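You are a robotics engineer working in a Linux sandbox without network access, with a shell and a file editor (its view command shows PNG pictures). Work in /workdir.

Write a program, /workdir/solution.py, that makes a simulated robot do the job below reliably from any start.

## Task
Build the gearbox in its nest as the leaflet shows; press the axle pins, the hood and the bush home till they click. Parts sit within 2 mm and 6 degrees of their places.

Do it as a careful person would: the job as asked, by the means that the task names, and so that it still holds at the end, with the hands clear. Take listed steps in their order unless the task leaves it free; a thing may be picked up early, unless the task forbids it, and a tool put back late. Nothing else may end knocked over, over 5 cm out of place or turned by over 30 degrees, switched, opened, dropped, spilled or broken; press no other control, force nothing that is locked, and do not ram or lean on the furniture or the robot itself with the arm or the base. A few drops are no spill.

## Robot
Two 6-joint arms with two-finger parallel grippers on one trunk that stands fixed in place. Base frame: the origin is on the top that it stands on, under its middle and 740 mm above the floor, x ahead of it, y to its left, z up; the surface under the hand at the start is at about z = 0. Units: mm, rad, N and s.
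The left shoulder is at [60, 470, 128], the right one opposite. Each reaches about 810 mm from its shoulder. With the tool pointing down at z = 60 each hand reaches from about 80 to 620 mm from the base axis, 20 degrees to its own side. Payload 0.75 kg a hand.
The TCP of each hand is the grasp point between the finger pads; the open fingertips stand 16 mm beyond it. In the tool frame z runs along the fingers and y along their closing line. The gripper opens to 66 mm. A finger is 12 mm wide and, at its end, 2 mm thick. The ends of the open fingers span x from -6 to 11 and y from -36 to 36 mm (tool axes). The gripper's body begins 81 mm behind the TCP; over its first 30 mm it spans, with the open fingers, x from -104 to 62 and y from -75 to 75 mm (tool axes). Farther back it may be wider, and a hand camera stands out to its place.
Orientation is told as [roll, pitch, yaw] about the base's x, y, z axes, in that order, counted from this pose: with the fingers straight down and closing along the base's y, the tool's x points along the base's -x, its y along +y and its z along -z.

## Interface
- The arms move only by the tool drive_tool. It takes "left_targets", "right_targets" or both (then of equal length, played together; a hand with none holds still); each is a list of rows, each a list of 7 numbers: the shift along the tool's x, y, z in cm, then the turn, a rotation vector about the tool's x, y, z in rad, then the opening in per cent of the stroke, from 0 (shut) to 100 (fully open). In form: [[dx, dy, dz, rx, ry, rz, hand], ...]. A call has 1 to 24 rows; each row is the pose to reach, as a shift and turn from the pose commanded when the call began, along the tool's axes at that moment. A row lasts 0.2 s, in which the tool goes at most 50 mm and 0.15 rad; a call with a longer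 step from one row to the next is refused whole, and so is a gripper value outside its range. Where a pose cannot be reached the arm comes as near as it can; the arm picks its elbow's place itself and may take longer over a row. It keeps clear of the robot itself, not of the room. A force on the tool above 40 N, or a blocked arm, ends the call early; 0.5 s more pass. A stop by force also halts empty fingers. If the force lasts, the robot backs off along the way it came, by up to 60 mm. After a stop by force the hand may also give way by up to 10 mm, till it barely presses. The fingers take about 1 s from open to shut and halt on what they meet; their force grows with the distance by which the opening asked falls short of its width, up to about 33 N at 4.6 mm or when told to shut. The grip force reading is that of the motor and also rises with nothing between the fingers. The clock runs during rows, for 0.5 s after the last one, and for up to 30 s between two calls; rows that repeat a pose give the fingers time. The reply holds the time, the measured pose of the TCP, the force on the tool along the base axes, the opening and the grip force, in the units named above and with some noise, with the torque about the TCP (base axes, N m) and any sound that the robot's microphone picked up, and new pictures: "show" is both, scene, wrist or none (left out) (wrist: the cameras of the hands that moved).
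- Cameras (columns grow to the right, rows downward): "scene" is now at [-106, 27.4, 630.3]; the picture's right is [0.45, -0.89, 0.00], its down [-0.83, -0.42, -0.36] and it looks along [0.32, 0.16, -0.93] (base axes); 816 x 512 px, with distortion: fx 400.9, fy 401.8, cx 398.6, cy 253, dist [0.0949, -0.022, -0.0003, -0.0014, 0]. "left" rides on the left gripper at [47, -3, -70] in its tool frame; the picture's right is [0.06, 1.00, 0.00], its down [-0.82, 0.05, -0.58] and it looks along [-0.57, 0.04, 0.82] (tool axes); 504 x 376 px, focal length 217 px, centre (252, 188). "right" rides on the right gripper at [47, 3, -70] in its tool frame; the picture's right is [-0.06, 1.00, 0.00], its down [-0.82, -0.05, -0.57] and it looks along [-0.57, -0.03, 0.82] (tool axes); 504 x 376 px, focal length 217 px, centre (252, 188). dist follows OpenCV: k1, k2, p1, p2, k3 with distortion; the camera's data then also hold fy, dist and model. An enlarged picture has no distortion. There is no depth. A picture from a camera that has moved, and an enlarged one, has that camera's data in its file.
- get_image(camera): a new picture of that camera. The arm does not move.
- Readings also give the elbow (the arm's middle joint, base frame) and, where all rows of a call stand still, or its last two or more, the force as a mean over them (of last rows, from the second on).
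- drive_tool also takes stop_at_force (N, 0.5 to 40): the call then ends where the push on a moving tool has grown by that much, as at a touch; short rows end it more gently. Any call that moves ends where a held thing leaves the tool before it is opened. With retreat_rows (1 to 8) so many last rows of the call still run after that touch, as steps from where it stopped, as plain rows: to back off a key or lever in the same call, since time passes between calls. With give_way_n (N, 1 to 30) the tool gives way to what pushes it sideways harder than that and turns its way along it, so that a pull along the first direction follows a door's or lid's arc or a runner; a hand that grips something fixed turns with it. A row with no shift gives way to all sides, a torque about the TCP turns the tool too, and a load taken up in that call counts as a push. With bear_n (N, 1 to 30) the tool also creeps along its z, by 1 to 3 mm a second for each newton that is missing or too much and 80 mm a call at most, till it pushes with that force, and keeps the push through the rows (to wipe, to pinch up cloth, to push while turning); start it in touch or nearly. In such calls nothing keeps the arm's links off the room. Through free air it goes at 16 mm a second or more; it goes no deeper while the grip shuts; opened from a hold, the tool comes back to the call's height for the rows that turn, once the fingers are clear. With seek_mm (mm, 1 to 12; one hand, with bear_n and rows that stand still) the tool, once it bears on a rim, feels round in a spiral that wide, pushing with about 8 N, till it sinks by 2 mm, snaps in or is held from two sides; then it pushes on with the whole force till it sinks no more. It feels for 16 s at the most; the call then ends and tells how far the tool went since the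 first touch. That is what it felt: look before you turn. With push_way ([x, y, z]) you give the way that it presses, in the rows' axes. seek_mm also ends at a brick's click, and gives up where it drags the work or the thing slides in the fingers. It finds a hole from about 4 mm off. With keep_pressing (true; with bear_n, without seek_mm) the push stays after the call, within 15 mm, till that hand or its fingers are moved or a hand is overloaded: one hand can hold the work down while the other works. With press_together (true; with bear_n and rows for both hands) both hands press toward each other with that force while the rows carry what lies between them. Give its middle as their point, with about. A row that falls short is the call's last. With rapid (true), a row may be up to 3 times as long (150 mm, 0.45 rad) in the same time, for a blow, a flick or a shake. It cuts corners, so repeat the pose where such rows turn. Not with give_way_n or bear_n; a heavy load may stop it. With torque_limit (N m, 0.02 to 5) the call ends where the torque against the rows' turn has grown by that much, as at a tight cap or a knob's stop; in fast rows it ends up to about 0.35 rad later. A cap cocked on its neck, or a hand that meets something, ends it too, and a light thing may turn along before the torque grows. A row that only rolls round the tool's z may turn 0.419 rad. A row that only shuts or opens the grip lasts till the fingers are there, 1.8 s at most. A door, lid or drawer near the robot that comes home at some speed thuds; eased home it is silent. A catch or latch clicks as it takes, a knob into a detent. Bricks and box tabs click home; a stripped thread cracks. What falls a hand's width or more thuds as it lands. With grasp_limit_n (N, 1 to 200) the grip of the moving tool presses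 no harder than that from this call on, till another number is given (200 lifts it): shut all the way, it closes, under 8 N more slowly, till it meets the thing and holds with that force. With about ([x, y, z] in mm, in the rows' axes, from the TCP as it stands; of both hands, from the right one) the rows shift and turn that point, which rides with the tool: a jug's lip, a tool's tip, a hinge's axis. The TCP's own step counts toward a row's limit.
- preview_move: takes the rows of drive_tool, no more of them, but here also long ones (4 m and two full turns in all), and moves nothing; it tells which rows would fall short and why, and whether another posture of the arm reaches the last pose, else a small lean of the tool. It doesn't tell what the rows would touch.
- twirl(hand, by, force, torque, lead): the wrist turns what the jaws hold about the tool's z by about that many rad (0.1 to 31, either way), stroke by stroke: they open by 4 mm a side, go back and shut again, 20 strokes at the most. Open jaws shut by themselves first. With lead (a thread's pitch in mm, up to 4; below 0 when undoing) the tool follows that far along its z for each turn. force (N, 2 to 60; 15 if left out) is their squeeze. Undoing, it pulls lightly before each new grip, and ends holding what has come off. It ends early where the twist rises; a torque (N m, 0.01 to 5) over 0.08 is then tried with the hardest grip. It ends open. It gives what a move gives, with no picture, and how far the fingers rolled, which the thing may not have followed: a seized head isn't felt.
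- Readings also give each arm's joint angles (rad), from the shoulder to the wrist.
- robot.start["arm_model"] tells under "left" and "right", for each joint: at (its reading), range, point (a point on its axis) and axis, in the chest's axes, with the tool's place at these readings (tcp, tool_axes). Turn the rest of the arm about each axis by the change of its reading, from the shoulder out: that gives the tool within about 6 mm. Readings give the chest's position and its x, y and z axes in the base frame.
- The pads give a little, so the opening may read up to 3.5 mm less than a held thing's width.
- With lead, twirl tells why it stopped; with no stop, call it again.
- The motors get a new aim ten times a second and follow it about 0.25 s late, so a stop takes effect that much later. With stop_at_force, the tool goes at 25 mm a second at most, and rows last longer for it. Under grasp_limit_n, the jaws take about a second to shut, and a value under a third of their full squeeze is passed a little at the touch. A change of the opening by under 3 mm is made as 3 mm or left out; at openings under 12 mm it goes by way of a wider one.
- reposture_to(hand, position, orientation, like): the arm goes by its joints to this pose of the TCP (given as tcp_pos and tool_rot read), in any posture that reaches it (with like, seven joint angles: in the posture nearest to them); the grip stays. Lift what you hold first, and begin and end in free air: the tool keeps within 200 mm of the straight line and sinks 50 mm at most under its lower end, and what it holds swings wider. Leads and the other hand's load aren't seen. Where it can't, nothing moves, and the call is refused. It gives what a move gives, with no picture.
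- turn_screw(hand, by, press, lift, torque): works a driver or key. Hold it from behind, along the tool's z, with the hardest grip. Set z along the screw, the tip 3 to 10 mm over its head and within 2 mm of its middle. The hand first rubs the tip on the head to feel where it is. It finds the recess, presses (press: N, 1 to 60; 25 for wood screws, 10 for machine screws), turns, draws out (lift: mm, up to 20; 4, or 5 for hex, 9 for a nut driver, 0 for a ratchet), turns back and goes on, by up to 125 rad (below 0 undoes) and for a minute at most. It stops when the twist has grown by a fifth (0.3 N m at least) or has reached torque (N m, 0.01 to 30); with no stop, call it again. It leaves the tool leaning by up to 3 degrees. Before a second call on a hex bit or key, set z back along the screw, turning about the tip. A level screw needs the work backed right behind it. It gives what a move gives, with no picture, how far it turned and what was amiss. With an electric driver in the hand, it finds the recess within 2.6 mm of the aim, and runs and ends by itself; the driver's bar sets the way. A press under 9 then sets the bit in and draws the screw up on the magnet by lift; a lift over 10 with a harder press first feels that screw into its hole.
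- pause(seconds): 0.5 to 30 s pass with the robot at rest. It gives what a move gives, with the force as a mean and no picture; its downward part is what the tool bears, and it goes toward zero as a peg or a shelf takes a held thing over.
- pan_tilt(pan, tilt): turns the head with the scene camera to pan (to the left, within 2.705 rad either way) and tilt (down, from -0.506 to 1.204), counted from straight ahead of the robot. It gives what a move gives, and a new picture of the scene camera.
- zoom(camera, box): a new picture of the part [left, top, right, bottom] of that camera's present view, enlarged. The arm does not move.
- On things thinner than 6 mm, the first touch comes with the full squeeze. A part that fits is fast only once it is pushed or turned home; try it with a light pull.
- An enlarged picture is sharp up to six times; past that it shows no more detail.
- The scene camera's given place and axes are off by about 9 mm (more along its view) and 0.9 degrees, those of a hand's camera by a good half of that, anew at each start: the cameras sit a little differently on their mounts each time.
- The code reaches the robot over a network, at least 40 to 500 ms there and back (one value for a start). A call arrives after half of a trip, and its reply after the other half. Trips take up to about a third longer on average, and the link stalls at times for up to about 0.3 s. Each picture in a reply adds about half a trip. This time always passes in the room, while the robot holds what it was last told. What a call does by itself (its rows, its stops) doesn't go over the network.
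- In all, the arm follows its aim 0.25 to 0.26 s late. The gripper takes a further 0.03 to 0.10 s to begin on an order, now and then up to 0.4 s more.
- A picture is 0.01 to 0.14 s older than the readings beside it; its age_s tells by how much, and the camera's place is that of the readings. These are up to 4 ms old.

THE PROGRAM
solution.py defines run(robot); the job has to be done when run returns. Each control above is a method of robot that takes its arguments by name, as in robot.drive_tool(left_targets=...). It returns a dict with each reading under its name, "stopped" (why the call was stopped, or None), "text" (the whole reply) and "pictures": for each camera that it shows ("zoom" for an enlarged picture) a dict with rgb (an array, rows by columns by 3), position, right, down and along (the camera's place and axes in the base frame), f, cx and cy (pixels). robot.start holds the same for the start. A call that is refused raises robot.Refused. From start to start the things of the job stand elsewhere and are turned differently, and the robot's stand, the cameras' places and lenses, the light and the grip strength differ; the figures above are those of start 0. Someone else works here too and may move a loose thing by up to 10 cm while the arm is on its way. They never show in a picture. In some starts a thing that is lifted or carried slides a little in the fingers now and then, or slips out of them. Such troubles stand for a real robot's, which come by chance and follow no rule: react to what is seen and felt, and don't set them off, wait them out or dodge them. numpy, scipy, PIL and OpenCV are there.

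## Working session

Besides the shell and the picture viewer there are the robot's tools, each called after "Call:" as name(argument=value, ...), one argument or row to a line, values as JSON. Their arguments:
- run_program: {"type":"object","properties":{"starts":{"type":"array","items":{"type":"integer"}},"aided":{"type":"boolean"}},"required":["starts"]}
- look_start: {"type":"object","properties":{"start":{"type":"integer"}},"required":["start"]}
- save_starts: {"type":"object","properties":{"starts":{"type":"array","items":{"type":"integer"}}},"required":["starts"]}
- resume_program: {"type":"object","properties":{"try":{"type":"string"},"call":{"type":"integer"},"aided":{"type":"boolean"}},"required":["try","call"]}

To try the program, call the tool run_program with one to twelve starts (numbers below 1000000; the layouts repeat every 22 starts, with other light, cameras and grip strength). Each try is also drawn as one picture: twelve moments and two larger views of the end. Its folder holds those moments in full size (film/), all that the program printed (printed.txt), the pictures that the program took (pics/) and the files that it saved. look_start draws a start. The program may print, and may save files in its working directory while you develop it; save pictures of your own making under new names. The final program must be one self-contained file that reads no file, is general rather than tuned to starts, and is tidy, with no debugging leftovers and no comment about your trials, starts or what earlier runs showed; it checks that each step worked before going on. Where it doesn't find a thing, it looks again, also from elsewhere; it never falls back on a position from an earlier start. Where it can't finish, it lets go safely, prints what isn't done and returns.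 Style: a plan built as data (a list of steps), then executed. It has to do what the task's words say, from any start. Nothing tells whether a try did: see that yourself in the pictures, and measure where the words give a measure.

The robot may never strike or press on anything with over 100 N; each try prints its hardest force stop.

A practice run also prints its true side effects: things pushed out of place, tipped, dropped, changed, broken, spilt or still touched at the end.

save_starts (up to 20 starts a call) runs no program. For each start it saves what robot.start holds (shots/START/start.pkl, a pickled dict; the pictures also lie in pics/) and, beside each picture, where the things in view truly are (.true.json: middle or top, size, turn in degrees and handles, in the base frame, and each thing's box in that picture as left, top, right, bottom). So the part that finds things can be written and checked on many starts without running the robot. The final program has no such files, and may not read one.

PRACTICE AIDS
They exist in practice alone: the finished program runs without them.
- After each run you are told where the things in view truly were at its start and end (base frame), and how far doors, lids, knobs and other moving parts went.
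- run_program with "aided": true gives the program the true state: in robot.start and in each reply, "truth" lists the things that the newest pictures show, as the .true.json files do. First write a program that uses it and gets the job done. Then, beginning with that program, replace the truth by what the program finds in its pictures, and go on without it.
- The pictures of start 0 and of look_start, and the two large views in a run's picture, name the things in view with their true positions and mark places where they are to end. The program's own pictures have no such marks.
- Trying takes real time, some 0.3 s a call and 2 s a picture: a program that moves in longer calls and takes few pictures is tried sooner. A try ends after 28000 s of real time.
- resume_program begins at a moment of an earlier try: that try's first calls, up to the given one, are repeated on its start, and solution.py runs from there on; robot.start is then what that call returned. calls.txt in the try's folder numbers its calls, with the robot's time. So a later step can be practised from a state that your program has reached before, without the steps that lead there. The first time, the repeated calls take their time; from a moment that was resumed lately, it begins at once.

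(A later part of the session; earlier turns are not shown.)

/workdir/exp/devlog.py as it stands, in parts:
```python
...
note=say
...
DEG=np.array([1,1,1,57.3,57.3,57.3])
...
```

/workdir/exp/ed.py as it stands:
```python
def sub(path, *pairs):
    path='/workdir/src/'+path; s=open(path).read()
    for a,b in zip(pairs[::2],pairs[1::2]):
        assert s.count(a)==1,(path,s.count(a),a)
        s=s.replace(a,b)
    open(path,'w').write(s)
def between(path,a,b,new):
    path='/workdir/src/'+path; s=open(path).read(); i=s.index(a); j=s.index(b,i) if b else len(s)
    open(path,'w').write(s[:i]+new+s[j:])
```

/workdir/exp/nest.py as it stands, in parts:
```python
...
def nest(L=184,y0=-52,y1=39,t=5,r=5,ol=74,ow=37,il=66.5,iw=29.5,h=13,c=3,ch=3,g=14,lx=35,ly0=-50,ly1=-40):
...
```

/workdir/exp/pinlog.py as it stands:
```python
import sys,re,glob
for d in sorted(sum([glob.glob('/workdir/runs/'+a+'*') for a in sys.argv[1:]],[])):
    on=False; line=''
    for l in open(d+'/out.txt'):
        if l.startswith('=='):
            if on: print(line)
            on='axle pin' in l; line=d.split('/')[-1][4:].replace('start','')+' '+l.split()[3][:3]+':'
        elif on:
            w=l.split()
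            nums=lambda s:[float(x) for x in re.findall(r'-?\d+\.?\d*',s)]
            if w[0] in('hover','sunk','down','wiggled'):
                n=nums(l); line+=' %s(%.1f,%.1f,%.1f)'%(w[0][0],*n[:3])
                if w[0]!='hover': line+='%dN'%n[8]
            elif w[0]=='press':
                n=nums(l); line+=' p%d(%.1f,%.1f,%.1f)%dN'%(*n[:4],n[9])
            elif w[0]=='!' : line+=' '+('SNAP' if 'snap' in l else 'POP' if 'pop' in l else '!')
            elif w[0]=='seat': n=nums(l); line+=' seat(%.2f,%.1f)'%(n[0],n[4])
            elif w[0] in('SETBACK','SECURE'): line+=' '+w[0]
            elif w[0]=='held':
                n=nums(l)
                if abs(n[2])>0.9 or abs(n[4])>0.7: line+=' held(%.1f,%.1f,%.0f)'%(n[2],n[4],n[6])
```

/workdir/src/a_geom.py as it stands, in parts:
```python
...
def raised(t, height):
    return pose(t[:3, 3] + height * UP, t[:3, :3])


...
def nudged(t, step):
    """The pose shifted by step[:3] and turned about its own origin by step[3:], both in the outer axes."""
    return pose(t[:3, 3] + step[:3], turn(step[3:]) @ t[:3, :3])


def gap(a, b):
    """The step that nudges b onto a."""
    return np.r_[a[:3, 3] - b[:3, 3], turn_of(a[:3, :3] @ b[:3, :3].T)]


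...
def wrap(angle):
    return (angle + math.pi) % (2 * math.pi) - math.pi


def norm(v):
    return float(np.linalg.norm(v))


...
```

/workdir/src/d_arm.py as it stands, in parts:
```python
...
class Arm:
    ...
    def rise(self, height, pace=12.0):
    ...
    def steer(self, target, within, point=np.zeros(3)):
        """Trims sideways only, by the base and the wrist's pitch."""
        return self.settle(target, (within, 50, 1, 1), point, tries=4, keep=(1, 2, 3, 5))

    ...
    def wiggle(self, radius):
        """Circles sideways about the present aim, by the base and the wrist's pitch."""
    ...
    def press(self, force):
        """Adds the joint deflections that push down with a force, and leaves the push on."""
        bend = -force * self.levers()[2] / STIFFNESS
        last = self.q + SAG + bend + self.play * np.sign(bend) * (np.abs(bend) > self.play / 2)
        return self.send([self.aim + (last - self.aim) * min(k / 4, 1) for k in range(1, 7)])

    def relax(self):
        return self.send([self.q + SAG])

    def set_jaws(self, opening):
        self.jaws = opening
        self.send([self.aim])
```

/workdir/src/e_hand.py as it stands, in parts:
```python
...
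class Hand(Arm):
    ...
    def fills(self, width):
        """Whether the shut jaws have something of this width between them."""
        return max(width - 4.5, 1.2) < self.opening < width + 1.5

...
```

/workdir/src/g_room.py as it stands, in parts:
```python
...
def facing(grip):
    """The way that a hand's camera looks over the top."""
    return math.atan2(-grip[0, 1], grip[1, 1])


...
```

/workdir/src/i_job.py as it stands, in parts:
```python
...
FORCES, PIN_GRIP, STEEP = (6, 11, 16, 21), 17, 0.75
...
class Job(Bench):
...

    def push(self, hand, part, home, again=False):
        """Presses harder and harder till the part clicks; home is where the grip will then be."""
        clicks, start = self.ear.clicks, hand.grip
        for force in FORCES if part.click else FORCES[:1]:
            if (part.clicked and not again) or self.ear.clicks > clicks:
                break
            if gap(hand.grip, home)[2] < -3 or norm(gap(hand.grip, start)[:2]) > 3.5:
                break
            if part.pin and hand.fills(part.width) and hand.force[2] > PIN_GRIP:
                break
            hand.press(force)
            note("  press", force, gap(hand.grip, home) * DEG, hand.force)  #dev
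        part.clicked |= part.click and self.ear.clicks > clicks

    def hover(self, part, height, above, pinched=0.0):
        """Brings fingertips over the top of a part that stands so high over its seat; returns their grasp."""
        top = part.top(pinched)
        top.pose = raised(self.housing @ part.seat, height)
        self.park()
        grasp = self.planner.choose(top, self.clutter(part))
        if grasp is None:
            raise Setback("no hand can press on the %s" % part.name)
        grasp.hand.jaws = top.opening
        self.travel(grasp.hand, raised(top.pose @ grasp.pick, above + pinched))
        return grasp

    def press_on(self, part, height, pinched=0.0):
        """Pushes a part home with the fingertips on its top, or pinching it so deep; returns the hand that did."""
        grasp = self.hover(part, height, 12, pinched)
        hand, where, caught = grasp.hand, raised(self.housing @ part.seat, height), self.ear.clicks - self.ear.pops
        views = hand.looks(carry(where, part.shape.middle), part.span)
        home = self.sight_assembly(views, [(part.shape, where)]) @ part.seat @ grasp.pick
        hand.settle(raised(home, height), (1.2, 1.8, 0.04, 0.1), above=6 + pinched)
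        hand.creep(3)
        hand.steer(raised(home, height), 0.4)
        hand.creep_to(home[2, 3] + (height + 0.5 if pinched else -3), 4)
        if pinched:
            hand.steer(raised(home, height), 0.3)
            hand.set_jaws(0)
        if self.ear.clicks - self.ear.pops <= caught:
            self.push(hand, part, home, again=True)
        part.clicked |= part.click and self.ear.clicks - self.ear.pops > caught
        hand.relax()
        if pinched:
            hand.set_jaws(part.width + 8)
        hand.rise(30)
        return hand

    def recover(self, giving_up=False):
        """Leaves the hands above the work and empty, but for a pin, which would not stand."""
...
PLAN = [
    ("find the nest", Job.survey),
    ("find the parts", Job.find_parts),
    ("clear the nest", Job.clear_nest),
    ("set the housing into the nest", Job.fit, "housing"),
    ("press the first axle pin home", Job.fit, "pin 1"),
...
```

Call:
run_program(
  starts=[110,111,113,114,115,116,122,129],
)

```text
start 110: the program ran to its end; ended at 764 s after 627 calls; force stops 0; side effects: none; picture: runs/036_start110/film.png
truly, at the start (base frame, mm): gear housing middle [14.0, -171.0, 20.0], turned 179.0 degrees; white gear middle [120.0, 200.0, 18.0], turned 90.0 degrees; yellow gear middle [120.0, 260.0, 18.0], turned 90.0 degrees; red gear middle [120.0, 140.0, 18.0], turned 90.0 degrees; output gear middle [188.0, 216.0, 10.0], turned -162.0 degrees; worm motor middle [108.0, -213.0, 13.0], turned -78.0 degrees; motor driver board middle [194.0, -18.0, 7.0], turned 44.0 degrees; gearbox hood middle [-114.0, 224.0, 10.0], turned 16.0 degrees; output bush middle [217.0, -83.0, 6.0], turned -90.0 degrees; gear parts board middle [75.0, 200.0, 9.0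], turned 90.0 degrees; housing parts board middle [42.0, -239.0, 6.0], turned 79.0 degrees
truly, at the end (base frame, mm): gear housing middle [80.0, -30.0, 23.0], turned 90.0 degrees; output gear middle [80.0, 12.0, 38.0], turned -107.0 degrees; gearbox hood middle [80.0, -30.0, 28.0], turned 90.0 degrees; output bush middle [81.0, 13.0, 42.0], turned -143.0 degrees; gear parts board middle [75.0, 199.0, 9.0], turned 90.0 degrees; housing parts board middle [42.0, -239.0, 6.0], turned 79.0 degrees
The gearbox is built.

start 111: the program ran to its end; ended at 1175 s after 765 calls; force stops 0; side effects: none; picture: runs/036_start111/film.png
truly, at the start (base frame, mm): gear housing middle [157.0, -162.0, 20.0], turned 168.0 degrees; white gear middle [170.0, 205.0, 18.0], turned 87.0 degrees; yellow gear middle [173.0, 265.0, 18.0], turned 87.0 degrees; red gear middle [167.0, 145.0, 18.0], turned 87.0 degrees; output gear middle [117.0, 90.0, 24.0], turned 135.0 degrees; worm motor middle [70.0, -322.0, 13.0], turned 50.0 degrees; motor driver board middle [96.0, -29.0, 21.0], turned 171.0 degrees; gearbox hood middle [-32.0, 285.0, 10.0], turned -114.0 degrees; output bush middle [230.0, -243.0, 6.0], turned 64.0 degrees; gear parts board middle [125.0, 208.0, 9.0], turned 87.0 degrees; housing parts board middle [65.0, -225.0, 6.0], turned 83.0 degrees
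truly, at the end (base frame, mm): gear housing middle [130.0, 20.0, 23.0], turned 90.0 degrees; output gear middle [131.0, 63.0, 38.0], turned 139.0 degrees; gearbox hood middle [130.0, 20.0, 28.0], turned 90.0 degrees; output bush middle [132.0, 63.0, 42.0], turned 98.0 degrees; gear parts board middle [126.0, 207.0, 9.0], turned 87.0 degrees; housing parts board middle [65.0, -225.0, 6.0], turned 83.0 degrees
The gearbox is built.

start 113: the program ran to its end; ended at 796 s after 652 calls; force stops 0; side effects: none; picture: runs/036_start113/film.png
truly, at the start (base frame, mm): gear housing middle [64.0, -153.0, 20.0], turned -16.0 degrees; white gear middle [179.0, 237.0, 18.0], turned 89.0 degrees; yellow gear middle [180.0, 297.0, 18.0], turned 89.0 degrees; red gear middle [179.0, 177.0, 18.0], turned 89.0 degrees; output gear middle [235.0, 41.0, 10.0], turned -130.0 degrees; worm motor middle [265.0, -186.0, 8.0], turned -15.0 degrees; motor driver board middle [179.0, -360.0, 7.0], turned 15.0 degrees; gearbox hood middle [-48.0, 186.0, 10.0], turned 37.0 degrees; output bush middle [306.0, -284.0, 6.0], turned -47.0 degrees; gear parts board middle [134.0, 237.0, 9.0], turned 89.0 degrees; housing parts board middle [100.0, -220.0, 6.0], turned 85.0 degrees
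truly, at the end (base frame, mm): gear housing middle [130.0, 20.0, 23.0], turned 90.0 degrees; output gear middle [132.0, 63.0, 38.0], turned -144.0 degrees; gearbox hood middle [131.0, 20.0, 28.0], turned 90.0 degrees; output bush middle [132.0, 63.0, 42.0], turned -8.0 degrees; gear parts board middle [135.0, 238.0, 9.0], turned 90.0 degrees; housing parts board middle [100.0, -220.0, 6.0], turned 85.0 degrees
The gearbox is built.

start 114: the program ran to its end; ended at 809 s after 648 calls; force stops 0; side effects: none; picture: runs/036_start114/film.png
truly, at the start (base frame, mm): gear housing middle [31.0, -176.0, 20.0], turned 164.0 degrees; white gear middle [167.0, 213.0, 18.0], turned 82.0 degrees; yellow gear middle [175.0, 272.0, 18.0], turned 82.0 degrees; red gear middle [158.0, 154.0, 18.0], turned 82.0 degrees; output gear middle [256.0, 102.0, 10.0], turned -34.0 degrees; worm motor middle [223.0, 34.0, 8.0], turned -54.0 degrees; motor driver board middle [309.0, -34.0, 7.0], turned -85.0 degrees; gearbox hood middle [-116.0, 233.0, 10.0], turned 89.0 degrees; output bush middle [278.0, -271.0, 6.0], turned -48.0 degrees; housing parts board middle [122.0, -181.0, 6.0], turned 93.0 degrees; gear parts board middle [122.0, 219.0, 9.0], turned 82.0 degrees
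truly, at the end (base frame, mm): gear housing middle [130.0, 20.0, 23.0], turned 90.0 degrees; output gear middle [131.0, 62.0, 38.0], turned -50.0 degrees; gearbox hood middle [130.0, 20.0, 28.0], turned 90.0 degrees; output bush middle [131.0, 63.0, 42.0], turned -23.0 degrees; gear parts board middle [123.0, 219.0, 9.0], turned 82.0 degrees; housing parts board middle [122.0, -181.0, 6.0], turned 93.0 degrees
Setback: the driver board is not where it was
The gearbox is built.

start 115: the program ran to its end; ended at 983 s after 645 calls; force stops 0; side effects: none; picture: runs/036_start115/film.png
truly, at the start (base frame, mm): gear housing middle [31.0, -227.0, 20.0], turned -130.0 degrees; white gear middle [291.0, 184.0, 18.0], turned 90.0 degrees; yellow gear middle [291.0, 244.0, 18.0], turned 90.0 degrees; red gear middle [292.0, 124.0, 18.0], turned 90.0 degrees; output gear middle [141.0, 14.0, 20.0], turned -152.0 degrees; worm motor middle [247.0, -248.0, 8.0], turned -10.0 degrees; motor driver board middle [28.0, -329.0, 12.0], turned -69.0 degrees; axle pin middle [211.0, 148.0, 17.0], turned 90.0 degrees; axle pin middle [211.0, 183.0, 17.0], turned 90.0 degrees; gearbox hood middle [15.0, 219.0, 10.0], turned 126.0 degrees; output bush middle [273.0, -108.0, 6.0], turned -35.0 degrees; gear parts board middle [246.0, 183.0, 9.0], turned 90.0 degrees; housing parts board middle [68.0, -268.0, 6.0], turned 89.0 degrees
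truly, at the end (base frame, mm): gear housing middle [130.0, -30.0, 23.0], turned 90.0 degrees; output gear middle [132.0, 13.0, 38.0], turned -167.0 degrees; gearbox hood middle [130.0, -30.0, 28.0], turned 90.0 degrees; output bush middle [132.0, 13.0, 42.0], turned -22.0 degrees; gear parts board middle [248.0, 183.0, 9.0], turned 91.0 degrees; housing parts board middle [68.0, -268.0, 6.0], turned 89.0 degrees
The gearbox is built.

start 116: the program ran to its end; ended at 368 s after 295 calls; force stops 0; side effects: none; picture: runs/036_start116/film.png
truly, at the start (base frame, mm): gear housing middle [314.0, -185.0, 15.0], turned -80.0 degrees; white gear middle [257.0, 170.0, 18.0], turned 101.0 degrees; yellow gear middle [245.0, 229.0, 18.0], turned 101.0 degrees; red gear middle [269.0, 111.0, 18.0], turned 101.0 degrees; output gear middle [256.0, 283.0, 10.0], turned 130.0 degrees; worm motor middle [67.0, -333.0, 8.0], turned 27.0 degrees; motor driver board middle [36.0, -94.0, 12.0], turned -92.0 degrees; gearbox hood middle [-86.0, 280.0, 10.0], turned -101.0 degrees; output bush middle [272.0, -58.0, 6.0], turned -73.0 degrees; gear parts board middle [213.0, 161.0, 9.0], turned 101.0 degrees; housing parts board middle [66.0, -168.0, 6.0], turned 96.0 degrees
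truly, at the end (base frame, mm): gear housing middle [80.0, 70.0, 23.0], turned 90.0 degrees; white gear middle [258.0, 169.0, 18.0], turned 102.0 degrees; yellow gear middle [246.0, 227.0, 18.0], turned 102.0 degrees; red gear middle [271.0, 110.0, 18.0], turned 102.0 degrees; output gear middle [256.0, 283.0, 10.0], turned 130.0 degrees; worm motor middle [67.0, -333.0, 8.0], turned 27.0 degrees; motor driver board middle [36.0, -94.0, 12.0], turned -92.0 degrees; axle pin middle [63.0, 77.0, 13.0], turned -147.0 degrees; axle pin middle [82.0, 72.0, 23.0], turned 67.0 degrees; gearbox hood middle [-86.0, 280.0, 10.0], turned -101.0 degrees; output bush middle [272.0, -58.0, 6.0], turned -73.0 degrees; gear parts board middle [214.0, 159.0, 9.0], turned 102.0 degrees; housing parts board middle [66.0, -168.0, 6.0], turned 96.0 degrees
Setback: the pin 2 is not in its seat
Setback: no pin is left in the rack
Setback: no pin is left in the rack
Setback: no pin is left in the rack
Setback: no pin is left in the rack
Setback: no pin is left in the rack
Setback: no pin is left in the rack
Setback: no pin is left in the rack
Not done: press the third axle pin home; lay the motor into its pocket; set the driver board on its studs; put the white gear on its pin; put the yellow gear on its pin; put the red gear on its pin; put the output gear on its shaft; press the hood home; press the bush home

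start 122: the program ran to its end; ended at 1110 s after 776 calls; force stops 0; side effects: none; picture: runs/036_start122/film.png
truly, at the start (base frame, mm): gear housing middle [290.0, -105.0, 19.0], turned 80.0 degrees; white gear middle [251.0, 292.0, 18.0], turned 99.0 degrees; yellow gear middle [241.0, 351.0, 18.0], turned 99.0 degrees; red gear middle [261.0, 233.0, 18.0], turned 99.0 degrees; output gear middle [85.0, 92.0, 19.0], turned 21.0 degrees; worm motor middle [338.0, -293.0, 14.0], turned -164.0 degrees; motor driver board middle [118.0, -15.0, 15.0], turned -26.0 degrees; gearbox hood middle [-52.0, 221.0, 10.0], turned 164.0 degrees; output bush middle [227.0, 116.0, 6.0], turned 90.0 degrees; housing parts board middle [228.0, -223.0, 6.0], turned 103.0 degrees; gear parts board middle [207.0, 285.0, 9.0], turned 99.0 degrees
truly, at the end (base frame, mm): gear housing middle [130.0, 20.0, 23.0], turned 90.0 degrees; output gear middle [130.0, 63.0, 38.0], turned 76.0 degrees; gearbox hood middle [130.0, 20.0, 28.0], turned 90.0 degrees; output bush middle [131.0, 63.0, 42.0], turned 83.0 degrees; gear parts board middle [206.0, 285.0, 9.0], turned 99.0 degrees; housing parts board middle [228.0, -223.0, 6.0], turned 103.0 degrees
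Setback: the fingers missed the output gear
Setback: the output gear slipped out of the fingers
The gearbox is built.

start 129: the program ran to its end; ended at 758 s after 663 calls; force stops 1, the hardest at 44 N; side effects: none; picture: runs/036_start129/film.png
truly, at the start (base frame, mm): gear housing middle [34.0, -148.0, 20.0], turned 9.0 degrees; white gear middle [236.0, 299.0, 18.0], turned 104.0 degrees; yellow gear middle [221.0, 357.0, 18.0], turned 104.0 degrees; red gear middle [251.0, 241.0, 18.0], turned 104.0 degrees; output gear middle [90.0, 127.0, 14.0], turned -17.0 degrees; worm motor middle [311.0, -336.0, 8.0], turned -1.0 degrees; motor driver board middle [93.0, -297.0, 12.0], turned 166.0 degrees; gearbox hood middle [-66.0, 225.0, 10.0], turned 55.0 degrees; output bush middle [192.0, 147.0, 6.0], turned -154.0 degrees; gear parts board middle [192.0, 288.0, 9.0], turned 104.0 degrees; housing parts board middle [70.0, -215.0, 6.0], turned 79.0 degrees
truly, at the end (base frame, mm): gear housing middle [130.0, 20.0, 23.0], turned 90.0 degrees; output gear middle [131.0, 63.0, 38.0], turned 0.0 degrees; gearbox hood middle [130.0, 20.0, 28.0], turned 90.0 degrees; output bush middle [131.0, 63.0, 42.0], turned -154.0 degrees; gear parts board middle [195.0, 286.0, 9.0], turned 105.0 degrees; housing parts board middle [70.0, -215.0, 6.0], turned 79.0 degrees
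Setback: the housing slipped out of the fingers
The gearbox is built.
```

```bash
cd /workdir; awk '/== press the second/,/== press the third/' runs/036_start116/out.txt | cut -c1-170 | head -90
```

```text
== press the second axle pin home call 172 clock 231.4
  plan left 0.01 pitch 0.0 shift [0. 0.] twist [ 6.91 -2.86]
  sight rack 0.84 pin 0.83 [187.74 119.46   4.25] [ 0.85 -1.   -0.32  0.1  -0.1   0.19] pic 78
  plan left 0.01 pitch 0.0 shift [0. 0.] twist [ 7.05 -2.86]
  again 0.8 [ 0.14 -0.1  -0.34  0.13 -0.28 -0.03] pic 81
      settle [-0.02 -1.44 -0.13 -0.02 -0.5  -0.12]
      settle [-0.01 -1.92 -1.57 -0.32 -0.34 -0.18]
      settle [ 0.02 -0.04  0.55 -0.01 -0.24 -0.17]
  shut 2.6 4.0 [ 0.2   0.04 -0.55  0.24 -0.15  0.17]
     other -0.21 [-1.04  0.19  2.42 -0.45 -3.97  0.02]
     other -0.01 [ 0.19  0.11  0.01 -0.28  1.19 -0.  ]
     other 0.01 [ 0.06  0.12  0.23 -0.24  1.15  0.  ]
  held 0.75 66 [ 0.15  0.12  0.02 -0.28  1.07  0.  ] pic 83
     other -0.32 [ 3.8  -0.04  1.1   0.03 11.91  0.  ]
     other -0.01 [-0.09  0.04  0.24  0.02  0.17 -0.  ]
     other -0.26 [ 3.27  0.03  0.97  0.08 10.09  0.01]
  held 0.73 66 [ 0.01  0.03  0.    0.02  0.08 -0.  ] pic 85
  asm 0.54 793 [ 0.45 -0.27 -0.27  0.    0.62  0.1 ]
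      settle [-0.58 -6.64 -2.4  -2.33  0.63  0.  ]
      settle [-1.13 -0.31 -1.13 -0.84  0.19 -0.37]
      settle [-1.13 -0.31 -6.63 -0.84  0.19 -0.01]
      settle [-0.45 -0.49 -1.63 -0.82  0.12  0.11]
  asm 0.52 808 [ 0.3  -0.23 -0.35  0.09  0.62  0.15]
      settle [-0.26 -0.69 -4.08 -0.75 -0.    0.  ] 1
      settle [-0.07  0.36 -4.09 -0.64  0.03  0.02] 1
      settle [ 0.04  0.42 -3.89 -0.62  0.03  0.02] 1
      settle [ 0.42 -0.99 -3.81 -1.01 -0.02  0.01] 1
      settle [ 0.41 -0.62 -2.91 -0.99 -0.02  0.01] 1
      settle [ 0.39  0.02 -2.01 -0.69  0.04  0.02] 1
      settle [ 0.18  0.2  -0.71 -0.62  0.05  0.03] 1
  hover [-0.16 -0.39  9.01  0.52 -0.06 -0.03] entry 8.8 (0, 0)
      creep 3.41 1.82 [83.   71.13]
      creep 1.59 0.49 [83.01 71.26]
      creep 1.1 0.41 [83.09 71.13]
      creep 0.69 0.4 [82.88 71.13]
  sunk [-0.32 -1.34  5.89  0.4  -0.05 -0.05] [ 0.1 -1.1  6.9]
      creep 3.5 1.4 [83.07 70.36]
      creep 3.5 0.31 [83.04 69.52]
  down [-0.17 -2.97  4.18  0.34 -0.04  0.06] [ 0.1  6.2 16.2]
  press 6 [ 0.33 -3.43  3.62  0.42  0.46  0.21] [-0.6 -1.3 18.7]
  asm 0.6 826 [ 0.09 -0.23  0.3  -0.06  0.29  0.05]
  seat 0.56 79 [ 0.07 -0.1   2.41  0.19  0.    0.08] pic 89
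  asm 0.53 790 [ 0.09 -0.07 -0.2   0.14  0.45  0.07]
      settle [-1.27 -7.07 -1.82 -1.63  1.03  0.14]
      settle [-2.1  -1.36 -0.54 -0.18 -0.06 -0.23]
      settle [-1.1  -1.26 -0.74 -0.09 -0.06 -0.11]
      settle [ 0.4   0.68 -0.52  0.23 -0.01  0.19]
      settle [ 0.72  0.73 -5.51  0.25 -0.11  0.3 ] 1
      settle [ 0.4  -0.15 -3.73  0.   -0.15 -0.05] 1
      settle [-0.3  -0.02 -3.53  0.03 -0.15 -0.05] 1
      creep 3.5 0.29 [83.47 71.45]
      creep 3.5 0.01 [83.65 70.75]
  press 6 [ 0.86 -1.84  5.45 -0.77 -0.05  0.1 ] [ 1.1 -1.9 15. ]
  press 11 [ 0.95 -2.07  5.15 -0.88 -0.05  0.09] [ 0.4 -1.4 20.8]
  press 16 [ 0.99 -2.27  4.63 -0.94  0.07  0.31] [ 0.2 -5.8 32.2]
  press 21 [ 1.23 -2.16  4.41 -0.95  0.24  0.6 ] [-0.1  0.9 37.2]
  asm 0.53 637 [ 0.21 -0.45  0.15 -0.05  0.29 -0.04]
  seat 0.25 14 [-0.    0.01  8.61  0.81 -0.05  0.01] pic 93
SETBACK the pin 2 is not in its seat
  plan left 0.01 pitch 0.0 shift [0. 0.] twist [ 6.19 -2.9 ]
  sight rack 0.65 pin 0.81 [188.42 118.69   4.57] [ 0.4  -0.64  0.51 -0.34  0.64  0.22] pic 94
  plan left 0.0 pitch 0.0 shift [0. 0.] twist [ 6.35 -2.9 ]
  again 0.84 [-0.08  0.22 -0.34  0.06 -0.24 -0.02] pic 97
      settle [-0.33  0.02 -1.16  0.07 -0.22 -0.13]
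      settle [-0.29 -1.1  -0.75 -0.04  0.08 -0.16]
      settle [-0.59 -0.81 -0.06 -0.03  0.2  -0.16]
  shut 2.6 4.0 [ 0.64 -0.75  0.06 -0.2   0.02  0.16]
     other 0.03 [ 0.38  0.07  0.5  -0.11  1.47 -0.  ]
     other -0.02 [ 0.24  0.08  0.74 -0.14  1.47  0.  ]
     other -0.21 [-0.83  0.13  2.95  0.16 -3.58 -0.  ]
  held 0.74 72 [ 0.52  0.06  0.05 -0.14  1.14 -0.  ] pic 99
     other -0.0 [-0.11  0.02  0.48  0.06  0.43 -0.  ]
     other -0.28 [ 3.89 -0.11  1.28 -0.   12.2  -0.  ]
     other -0.11 [ 0.66 -0.01 -0.01  0.05  1.81  0.  ]
  held 0.69 68 [ 0.07  0.01  0.    0.04  0.23 -0.  ] pic 101
  asm 0.55 793 [-0.04 -0.33 -0.14  0.02  0.37  0.08]
      settle [-0.45 -5.4  -2.54 -2.56  0.35  0.  ]
      settle [-0.38 -1.09  0.69 -0.2   0.36  0.13]
      settle [-0.38 -1.09 -4.81 -0.2   0.36 -0.01]
      settle [-0.99 -0.44 -2.3  -0.02  0.37  0.12]
      settle [-1.18 -0.29 -1.1  -0.08  0.33  0.12]
      settle [-1.37  0.27 -0.5   0.02  0.33 -0.28]
      settle [-1.37 -0.06 -0.6   0.    0.33 -0.17]
      settle [-1.13  0.01  0.02  0.01  0.22  0.35]
  asm 0.5 820 [-0.56  0.23 -0.5  -0.01 -0.23 -0.13]
      settle [-1.34  0.26 -6.15 -0.03 -0.67 -0.  ] 1
      settle [-1.01  0.17 -6.09 -0.11 -0.63  0.1 ] 1
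      settle [-0.8   0.49 -5.88  0.04 -0.63 -0.01] 1
      settle [-0.43 -0.1  -5.21 -0.2  -0.44 -0.14] 1
      settle [ 1.25  0.06 -4.78 -0.15 -0.78  0.16] 1
```

```bash
cd /workdir && python3 exp/pinlog.py 036 | cut -c1-200 | head -50; cat exp/show.py exp/show2.py
```

```text
110 fir: h(-0.1,-0.3,3.7) s(-0.3,-0.1,1.4)6N d(-0.2,-0.3,1.3)7N SNAP p6(-1.0,-0.5,0.4)16N
110 sec: h(-0.0,-0.5,10.5) s(-0.3,-0.1,6.7)7N d(-0.1,-0.3,4.5)9N SNAP p6(-0.6,-1.1,0.1)9N
110 thi: h(0.1,-0.7,14.7) s(-0.1,0.4,10.5)4N d(-0.3,0.2,5.0)8N SNAP p6(-0.7,-0.5,-0.4)13N
111 fir: h(0.1,0.2,4.3) s(0.1,0.7,1.2)4N d(0.1,0.1,1.1)10N SNAP p6(0.2,0.5,0.5)11N
111 sec: h(0.6,-0.7,10.4) s(0.3,0.2,6.3)5N SNAP d(0.1,-0.1,-0.2)12N
111 thi: h(0.5,-1.4,15.1) s(-0.1,0.5,10.2)1N d(0.0,-0.5,4.4)7N SNAP p6(-0.1,0.5,0.1)13N
113 fir: h(0.3,-0.1,3.8) s(0.3,-0.4,1.6)12N d(0.4,-0.4,1.5)12N SNAP p6(0.1,-0.5,-0.1)12N
113 sec: h(0.2,-0.6,8.8) s(-0.2,0.4,6.0)4N d(-0.1,-0.7,3.9)12N SNAP p6(1.0,0.5,-0.8)14N
113 thi: h(0.2,-0.4,13.7) s(0.0,-0.2,8.9)1N d(0.1,-1.7,3.3)9N SNAP p6(0.5,-0.1,-0.6)15N
114 fir: held(1.1,0.1,1) h(-0.0,-1.4,6.0) s(-0.4,-0.2,1.3)5N d(-0.3,-0.4,1.3)9N SNAP p6(-0.3,-0.4,-0.2)16N
114 sec: h(0.0,-0.4,10.1) s(0.0,-0.8,6.0)8N d(0.2,-1.8,3.5)11N SNAP p6(0.1,-2.0,-0.1)9N
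114 thi: h(0.1,-0.2,12.5) s(-0.1,0.6,10.5)0N d(-0.3,0.6,4.7)6N p6(0.2,-0.5,3.7)10N SNAP p11(-0.3,-0.1,-0.6)18N
115 fir: h(0.5,-0.3,4.0) s(0.1,0.3,0.9)0N d(0.1,0.0,0.9)6N SNAP p6(0.4,-0.1,-0.3)18N
115 sec: h(-0.2,-0.3,10.3) s(-0.1,-0.8,5.8)4N d(0.2,-1.4,3.7)8N SNAP p6(0.2,0.1,-0.2)11N
115 thi: h(-0.5,-0.6,15.0) s(-0.1,0.0,10.4)1N d(-0.0,-0.1,5.3)9N p6(0.1,1.0,3.7)11N SNAP p11(0.1,1.4,-0.4)21N
116 fir: h(0.3,-0.8,5.1) s(0.2,-0.3,1.7)13N d(0.4,-0.4,1.5)13N SNAP p6(-0.1,-0.1,-0.2)19N
116 sec: h(-0.2,-0.4,9.0) s(-0.3,-1.3,5.9)6N d(-0.2,-3.0,4.2)16N p6(0.3,-3.4,3.6)18N seat(0.56,2.4) p6(0.9,-1.8,5.5)15N p11(0.9,-2.1,5.2)20N p16(1.0,-2.3,4.6)32N p21(1.2,-2.2,4.4)37N seat(0.25,8.6) SE
116 thi: SETBACK SETBACK SETBACK SETBACK SETBACK SETBACK SETBACK
122 fir: h(-0.4,0.3,4.4) s(-0.1,0.1,1.5)8N d(-0.0,0.0,1.4)11N SNAP p6(-0.9,0.0,0.5)14N
122 sec: h(-0.4,-0.7,10.2) s(-0.4,-0.2,7.2)6N SNAP d(-0.1,0.0,0.6)14N
122 thi: h(0.1,-0.1,14.9) s(0.0,0.4,10.1)1N d(0.1,0.3,4.6)10N SNAP p6(-0.5,0.8,0.4)8N
129 fir: h(-1.4,-0.3,4.0) s(-0.4,0.4,1.4)5N d(-0.3,0.1,1.3)11N SNAP p6(-0.3,0.3,-0.5)16N
129 sec: h(0.2,-1.2,9.3) s(0.2,-0.6,6.3)8N SNAP d(0.1,-0.7,0.7)16N
129 thi: h(-0.0,-0.0,14.2) s(-0.1,0.7,10.4)4N d(0.2,-0.4,4.7)11N p6(0.4,-0.6,3.2)12N SNAP p11(0.3,0.0,-0.7)18N
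from dev import *
# usage: show.py run n1 n2 ...  (prefix o = with overlay of the fit that used it)
d=glob.glob('runs/*'+sys.argv[1])[-1] if not sys.argv[1].startswith('runs') else sys.argv[1]
d=sorted(glob.glob('runs/*'+sys.argv[1]))[-1]
P=pickle.load(open(d+'/pics.pkl','rb')); F=pickle.load(open(d+'/fits.pkl','rb')); parts=make_parts()
SH={n:p.shape for n,p in parts.items()}; SH.update(nest=NEST,rack=RACK,assembly=parts['housing'].shape)
ims=[]
for a in sys.argv[2:]:
    n=int(a.lstrip('o')); v=pic(d,n); items=[]
    if a[0]=='o':
        for f in F:
            if n in [k for k,_ in f['views']]: items=[(SH[k],T) for k,T in f['items']]
    im=overlay(v,items,1,0.65,pitch=4)
    if im.shape[1]>600: im=cv2.resize(im,None,fx=504/im.shape[1],fy=504/im.shape[1],interpolation=cv2.INTER_AREA)
    cv2.putText(im,a,(4,16),0,0.55,(255,0,255),2); ims.append(im)
mont(ims,'v/a.png',3 if len(ims)>4 else 2)
from dev import *
d=sorted(glob.glob('runs/*'+sys.argv[1]))[-1]; F=pickle.load(open(d+'/fits.pkl','rb')); parts=make_parts()
SH={n:p.shape for n,p in parts.items()}
txt=open(d+'/out.txt').read().split('\n')
import re
nest=[l for l in txt if l.startswith('  nest [')][0]; x=np.array(re.search(r'\[([^\]]*)\]',nest)[1].split(),float); yaw=float(re.search(r'\] (\S+) ',nest)[1])
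H=raised(flat_pose(*x,math.radians(yaw)),8)
ims=[]
for a in sys.argv[2:]:
    n=int(a); v=pic(d,n); items=[]
    for f in F:
        if n in [k for k,_ in f['views']]: items=[(SH[k],T) for k,T in f['items']]
    i=[k for k,l in enumerate(txt) if l.endswith('pic %d'%(n|1)) or l.endswith('pic %d'%n)][0]
    g=[l for l in txt[i:] if l.startswith('  asm')][0]; g=np.array(re.search(r'\[([^\]]*)\]',g)[1].split(),float)/DEG
    items+=[(SH['housing'],nudged(H,g))]
    im=overlay(v,items,1,0.55,pitch=4); cv2.putText(im,a,(4,16),0,0.55,(255,0,255),2); ims.append(im)
mont(ims,'v/a.png',2)
```

```bash
cd /workdir && ./r exp/show.py 036_start116 o87 o89 o91 o93 92 101; awk '/== press the second/,/== press the third/' runs/036_start116/out.txt | grep -v "settle\|creep\|other" | tail -n 12 | cut -c1-170; grep -n "def pin_shape\|^PIN\|^AXLES" -A6 src/c_models.py | head -60; sed -n '/def housing_shape/,/^def [a-z]*_shape/p' src/c_models.py
```

```text
  plan left 0.0 pitch 0.0 shift [0. 0.] twist [ 6.35 -2.9 ]
  again 0.84 [-0.08  0.22 -0.34  0.06 -0.24 -0.02] pic 97
  shut 2.6 4.0 [ 0.64 -0.75  0.06 -0.2   0.02  0.16]
  held 0.74 72 [ 0.52  0.06  0.05 -0.14  1.14 -0.  ] pic 99
  held 0.69 68 [ 0.07  0.01  0.    0.04  0.23 -0.  ] pic 101
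  asm 0.55 793 [-0.04 -0.33 -0.14  0.02  0.37  0.08]
  asm 0.5 820 [-0.56  0.23 -0.5  -0.01 -0.23 -0.13]
  hover [-0.06 -0.54 10.19 -0.21  0.69  0.36] entry 8.8 (0, 0)
  sunk [-0.07 -0.24  5.88  0.26  0.87  0.18] [1.2 1.4 6.7]
   ! 289 drive_tool None snap []
  down [-0.13 -0.96 -0.33  0.55  0.88  0.1 ] [-1.2 10.2 14.4]
== press the third axle pin home call 294 clock 364.2
11:AXLES = [(-15.15, 8.0, 6.55), (2.2, -1.95, 11.3), (20.8, 8.05, 15.95)]
12-OUTPUT = (43.05, -1.05, 20.5)
13-POCKET = (-43.9, -8.95)
14-STUDS = [(-33.15, 14.6, 7.5), (-55.2, 14.6, 7.5)]
15-NEST_FLOOR, RIM, HOOD_HEIGHT = 8.0, 9.7, 20.3
16-LEAFLET_SLOPE, MAST_LEAN = math.radians(60), 0.4
17-
--
66:def pin_shape():
67-    return Shape().lathe([(1.15, 0), (2, 1.45), (2, 22.55), (1.15, 24)], STEEL, sides=16, soft=(1, 2)).done()
68-
69-
70-def rack_shape():
71-    shape = Shape()
72-    outline = oblong(94.3, 20.1, 2.2, steps=2)
def housing_shape():
    shape = Shape()
    rim = [(0, 0), (0, RIM), (2.85, RIM), (2.85, 11.5), (4.5, 11.5), (4.5, FLOOR)]
    shape.loft([(oblong(132 - 2 * d, 57.8 - 2 * d, max(5 - d, 0.8), steps=3), z) for d, z in rim], BLACK, mute=(2, 3, 4))
    x, y, z = OUTPUT
    shape.lathe([(5.85, FLOOR), (5.85, z - 0.25)], BLACK, x, y, ends=(False, True))
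    shape.lathe([(3.03, z - 0.25), (3.03, 26.5), (1.82, 28.9)], STEEL, x, y, ends=(False, True), soft=(1,))
    for x, y, z in AXLES:
        boss = [(4.03, FLOOR), (4.03, z - 1.35), (2.87, z), (2.3, z - 1.35), (2.3, FLOOR)]
        shape.lathe(boss, BLACK, x, y, ends=(False, True), mute=(4,))
    for x, y, z in STUDS:
        shape.lathe([(2.8, FLOOR), (2.8, z), (1.3, z), (1.3, 12.45)], BLACK, x, y, ends=(False, True), sides=16)
    corners = [(13.7, -5, 1, 0), (13.7, -10.5, 1, -1), (-13.7, -10.5, -1, -1), (-13.7, 10.5, -1, 1), (13.7, 10.5, 1, 1), (13.7, 5, 1, 0)]
    wall(shape, np.array(corners) + [*POCKET, 0, 0], [(1.4, FLOOR), (1.4, 8.25), (0, 7.6), (0, FLOOR)], BLACK)
    half = [(-0.15, -1), (-0.55, 0.5), (-0.55, -1), (-1, -1), (-1, 1), (-0.32, 1)]
    letter = np.array(half[::-1] + [(-u, v) for u, v in half] + [(0, -0.35)])
    return shape.decal(letter * [4.5, 4.4] + [-44.4, -8.7], FLOOR, WHITE).done()


def pin_shape():
```

View /workdir/v/a.png

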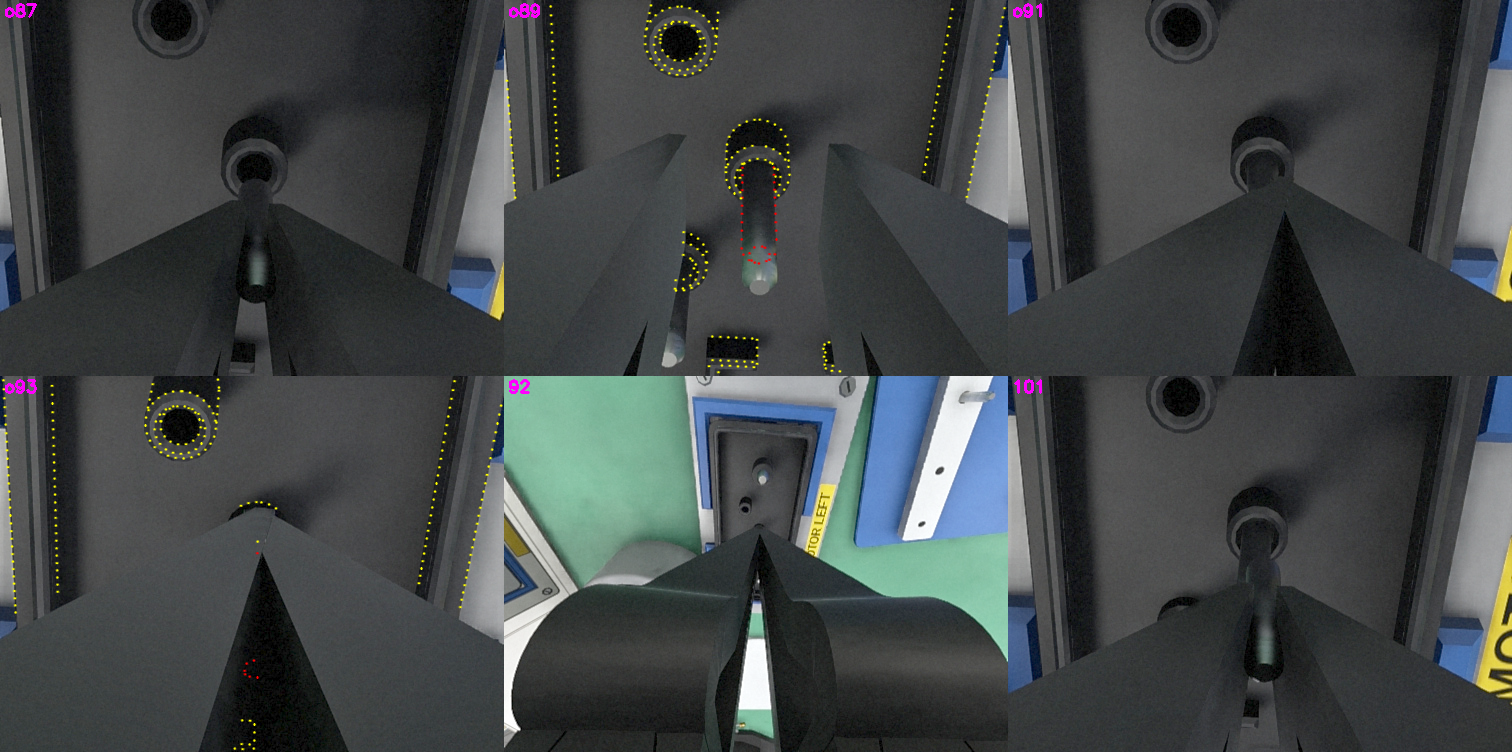

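```bash
cd /workdir && W=170 ./f 036_start122 | awk '/== clear/,/== set the housing/' | head -40; echo; W=200 ./f 036_start129 | grep -n -B8 -A14 "SETBACK" | head -60; sed -n 246,260p src/i_job.py
```

```text
== clear the nest call 68 clock 95.0
ASIDE driver board
ASIDE driver board
  sight driver board [0.57 0.56 0.56] 0.83 0.58 [118.12 -15.47   7.45] 0.16 [-0.2  -0.84  2.91  0.14 -0.99  0.02] pic 58
  again 0.83 [-0.1   0.25  0.21 -0.1   0.02 -0.01] pic 61
  shut 10.8 12.1 [-0.23  0.05 -0.57 -0.05  0.05 -0.11]
  held 0.7 436 [-0.08  0.01 -0.03  0.04  0.   -0.13] pic 63
ASIDE output gear
ASIDE output gear
  sight output gear [0.28 0.27 0.27] 0.36 0.3 [89.25 91.41  9.17] 28.48 [  3.57  -4.67   8.92 -14.62 -23.59   5.86] pic 64
  again 0.73 [  0.61   1.39   0.91   2.44 -12.02  12.62] pic 67
   ! 114 drive_tool None None ["left hand out of reach, approached as far as the arm can: row 2 (row 2: the arm would meet the robot's body; short by 4.0 mm and 0.07 rad)
   ! 115 drive_tool None None ["left hand out of reach, approached as far as the arm can: row 1 (row 1: the arm would meet the robot's body; short by 4.0 mm and 0.035 rad
   ! 116 drive_tool None None ["left hand out of reach, approached as far as the arm can: row 1 (row 1: the arm would meet the robot's body; short by 15.0 mm and 0.122 ra
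  shut 0.0 14.0 [ 3.53 -2.72 15.85 -4.2   5.07 -2.07]
   ! 119 drive_tool None None ["left hand out of reach, approached as far as the arm can: row 1 (row 1: the arm would meet the robot's body; short by 4.0 mm and 0.07 rad)
SETBACK the fingers missed the output gear
      bands [(18, 0.14), (40, 0.55), (40, 0.6), (140, 0.37), (140, 0.35), (169, 0.13)]
  inspect output gear [84.49 92.8  12.  ] 0.6 [82.46 92.79 18.  ] tilt 40.27 pic 69
ASIDE output gear
ASIDE output gear
  sight output gear [0.53 0.43 0.41] 0.79 0.59 [91.07 94.1  10.92] 39.67 [ 2.19  1.64  0.51 -6.6   0.97  7.28] pic 70
  again 0.72 [-2.02  0.42 -1.99 -0.06 -0.32  0.12] pic 73
  shut 12.9 14.0 [-0.15 -0.55  1.04 -0.01  0.1   0.17]
  held 0.71 685 [-0.37 -0.01 -0.74 -1.79 -0.47 -9.49] pic 75
== set the housing into the nest call 163 clock 273.2

1-== find the nest call 0 clock 0.0
2-== find the parts call 52 clock 75.6
3-== clear the nest call 52 clock 75.6
4-== set the housing into the nest call 52 clock 75.6
5-  sight housing [0.5 0.5 0.5] 0.64 0.51 [  31.13 -144.32    4.64] 0.26 [ 1.38 -0.96 -0.69 -0.27 -1.06  0.29] pic 40
6-  again 0.7 [ 0.11  0.35 -0.33  0.15 -0.07  0.  ] pic 43
7-  shut 57.1 57.8 [ 0.39  0.39  0.44 -0.18 -0.09 -0.05]
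8-   ! 69 drive_tool stopped in row 15 (right hand): the held thing left the tool; the commanded pose is now the measured one None []
9:SETBACK the housing slipped out of the fingers
10-  sight housing [0.48 0.48 0.48] 0.64 0.47 [113.92 -17.1   13.47] 5.43 [-0.69  0.36  2.39  0.21 -0.46  0.11] pic 62
11-  again 0.63 [-0.13  0.43 -0.08  0.14 -0.14  0.03] pic 65
12-  shut 57.1 57.8 [ 0.56 -0.26  0.12 -0.09 -0.33  0.03]
13-  held 0.61 1000 [ 0.   -0.1  -0.06 -0.29 -0.34  0.05] pic 67
14-  held 0.61 1000 [ 0.01  0.02 -0.01 -0.07  0.05 -0.01] pic 69
15-  seat 0.58 1000 [-0.22  0.56  0.14 -0.3   0.58 -0.04] pic 71
16-== press the first axle pin home call 130 clock 180.4
17-  sight rack 0.7 pin 0.82 [165.44 248.67   4.6 ] [-1.04 -1.95  6.7  -0.33 -0.24 -0.19] pic 90
18-  again 0.82 [ 0.27 -0.02 -0.04  0.14 -0.31  0.08] pic 93
19-  shut 2.6 4.0 [-0.61 -0.83  0.57 -0.05 -0.14  0.22]
20-  held 0.87 72 [-0.07  0.01  0.01 -0.1   0.64 -0.  ] pic 95
21-  held 0.81 71 [-0.    0.01  0.    0.02  0.04 -0.  ] pic 97
22-   ! 196 drive_tool None snap []
23-== press the second axle pin home call 200 clock 248.1
        for start in sweep(part.shape, [t @ flat_pose(0, 0, 0, yaw) for t in swung for yaw in phases(part.symmetry, 3)], shifts, views[-1], slack):
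            other = refine(part.shape, start, views, prior, 1.5)
            note("     other", other.score - least + margin, gap(inv(grip) @ other.pose, hand.held) * DEG) if part.pin else 0  #dev
            fit = other if other.score > max(least, fit.score) else fit
        note("  held", fit.score, fit.count, gap(inv(grip) @ fit.pose, hand.held) * DEG, "pic", views[-1].n); mark("held", views, [(part.name, fit.pose)])  #dev
        hand.held = inv(grip) @ fit.pose
        return views

    def sight_seat(self, hand, part):
        """How high over its seat a part stands, or None where it is not on its way into it."""
        seat = self.housing @ part.seat
        offset = (hand.grip @ hand.mount)[:3, 3] - seat[:3, 3]
        back = max(0.0, 0.5 * offset[2] - norm(offset[:2]))
        grip = nudged(hand.grip, np.r_[back * unit(hand.grip[:2, 0]), 0, 0, 0, 0])
        if part.pin and self.room.clearance([grip], hand.opening)[0] > 8:
```

```bash
cd /workdir && W=200 ./f 036_start122 | awk '/== put the output/,/== press the hood/' | head -30; grep -h "stopped in row" runs/036*/out.txt | cut -c1-200;  grep -B14 -A8 "above 40\|force on\|40 N" runs/036_start129/out.txt | cut -c1-170 | head -50
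```

```text
== put the output gear on its shaft call 622 clock 884.3
  sight output gear [0.45 0.45 0.44] 0.7 0.59 [262.05  59.94  -0.47] 0.1 [ 0.61 -1.06 -1.3  -0.98 -0.82 19.79] pic 191
  again 0.7 [-0.48  0.31  0.12  0.06  0.01  0.06] pic 194
  shut 12.9 14.0 [-0.44  0.54  0.17  0.01  0.09  0.07]
   ! 640 drive_tool stopped in row 7 (left hand): the held thing left the tool; the commanded pose is now the measured one None []
SETBACK the output gear slipped out of the fingers
      bands [(0, 0.58), (0, 0.61), (89, 0.14), (129, 0.18), (180, 0.2), (180, 0.2)]
  inspect output gear [256.24  73.39  12.  ] 0.61 [266.78  61.77   9.29] tilt 0.22 pic 196
  sight output gear [0.43 0.42 0.41] 0.7 0.58 [266.29  60.54  -0.53] 0.08 [-0.5  -1.19  0.12  0.12  0.06 10.03] pic 197
  again 0.71 [-0.05  0.13  0.27 -0.04  0.03  0.01] pic 200
  shut 12.9 14.0 [-0.01  0.97 -0.04  0.2   0.2   0.03]
  held 0.73 691 [ 0.2   0.08  3.46 -0.11 -0.62 -6.78] pic 202
  held 0.71 696 [-0.04  0.01  0.1  -0.05  0.1  -0.06] pic 204
  seat 0.74 684 [ 0.18  0.18 -0.09 -0.13  0.13 -0.32] pic 206
== press the hood home call 686 clock 978.5
   ! 640 drive_tool stopped in row 7 (left hand): the held thing left the tool; the commanded pose is now the measured one None []
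   ! 69 drive_tool stopped in row 15 (right hand): the held thing left the tool; the commanded pose is now the measured one None []
   ! 643 drive_tool stopped in row 4 (left hand): the force on the tool passed its limit at 44 N (the readings are from after the  None []
      settle [-0.13 -1.27 -1.36 -2.1   0.15 -0.07] 1
      settle [-0.4   0.56 -0.8  -1.62  0.2  -0.05] 1
      settle [-0.15 -0.08 -0.32 -1.67  0.24 -0.04] 1
  hover [ 0.16  0.02 12.92  1.63 -0.24  0.04] entry 13.1 (0, 0)
      creep 3.02 1.45 [128.11  65.12]
      creep 1.58 1.19 [128.1   65.36]
  sunk [ 0.06  0.72 10.31  2.25 -0.14  0.04] [-1.4  2.5  3.3]
      creep 3.5 4.67 [128.24  65.38]
      creep 3.5 2.57 [128.34  65.08]
      creep 3.5 0.99 [128.54  65.21]
  down [ 0.49  0.6   2.11  2.82 -0.03  0.05] [-1.3  9.2  5.5]
  press 6 [ 1.06 -0.26  1.92  2.77  0.09  0.08] [-0.5  1.2 14.9]
  press 11 [ 1.16 -0.32  1.81  2.55  0.04  0.06] [ 1.2 -9.1 26.8]
  press 16 [ 1.16 -0.45  1.5   2.43  0.01  0.05] [ 1.6 -6.2 36.7]
   ! 643 drive_tool stopped in row 4 (left hand): the force on the tool passed its limit at 44 N (the readings are from after the  None []
  press 21 [ 0.86 -0.59  2.08  2.26 -0.03  0.1 ] [-0.3 -1.5  6.3]
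  asm 0.78 296 [ 0.38 -0.15  0.48  0.03 -0.07  0.23]
  seat 0.85 369 [-0.1  -0.19  1.53 -0.2  -0.25  0.64] pic 197
  asm 0.71 257 [ 0.69 -0.43  0.46 -0.11 -0.08  0.26]
      settle [-2.12 -2.84  1.13 -1.73  0.04  0.28]
      settle [ 0.05 -1.99  0.75 -1.47  0.04 -0.06]
      settle [-0.39  0.22  0.61 -0.98 -0.07 -0.21]
      settle [-0.26  0.03 -2.2  -0.99 -0.13 -0.21] 1
```

```bash
cd /workdir && cat > /tmp/p.py <<'EOF'
from ed import *
between('i_job.py','    def push(self','    def hover(self','''    def push(self, hand, part, home, again=False):
        """Presses harder and harder till the part clicks; home is where the grip will then be."""
        clicks, start = self.ear.clicks, hand.grip
        for force in FORCES if part.click else FORCES[:1]:
            miss = gap(hand.grip, home)
            if (part.clicked and not again) or self.ear.clicks > clicks or miss[2] < -3 or norm(gap(hand.grip, start)[:2]) > 4.5:
                break
            if part.pin and norm(miss[:2]) > 1.6:
                hand.relax()
                hand.steer(raised(home, miss[2]), 0.6)
            elif part.pin and hand.fills(part.width) and hand.force[2] > PIN_GRIP:
                break
            hand.press(force)
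            note("  press", force, gap(hand.grip, home) * DEG, hand.force)  #dev
            if part.pin and force > FORCES[0] and not hand.fills(part.width) and self.ear.clicks == clicks:
                hand.wiggle(force / 8)
                note("  wiggled", gap(hand.grip, home) * DEG, hand.force)  #dev
        part.clicked |= part.click and self.ear.clicks > clicks

''')
sub('i_job.py','''        hand.rise(30)
        return hand
''','''        hand.rise(30)
        hand.set_jaws(part.opening)
        return hand
''')
EOF
./r /tmp/p.py; sed -n '/    def push(self/,/    def hover/p' src/i_job.py | tail -4
cat > exp/wedge.py <<'EOF'

# forced wedge: push the held pin's top aside once it is in the hole
import random
PLAN[:] = PLAN[:7] + PLAN[-1:]
_push = Job.push
_count = [0]
def push(self, hand, part, home, again=False):
    if part.pin and hand.load is part and not part.clicked:
        _count[0] += 1
        mode = (_count[0] + int(abs(self.nest[0, 3] * 100))) % 3
        a = facing(hand.grip) + random.Random(_count[0] + int(abs(self.nest[1, 3] * 100))).choice([0, 0, math.pi, 1.57, -1.57])
        miss = gap(hand.grip, home)
        hand.relax()
        hand.steer(nudged(home, np.r_[3 * math.cos(a), 3 * math.sin(a), miss[2], 0, 0, 0]), 0.6)
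        note("WEDGE mode", mode, np.degrees(wrap(a - facing(hand.grip))), gap(hand.grip, home) * DEG)
        if mode:
            hand.press(4)
            return
    _push(self, hand, part, home, again)
Job.push = push
_creep_to = Hand.creep_to
def creep_to(self, level, slack, plumb=False):
    if plumb and self.load is not None and self.load.pin:
        slack = 1.0
    _creep_to(self, level, slack, plumb)
Hand.creep_to = creep_to
EOF
./build exp/devlog.py exp/wedge.py
```

```text
                note("  wiggled", gap(hand.grip, home) * DEG, hand.force)  #dev
        part.clicked |= part.click and self.ear.clicks > clicks

    def hover(self, part, height, above, pinched=0.0):
```

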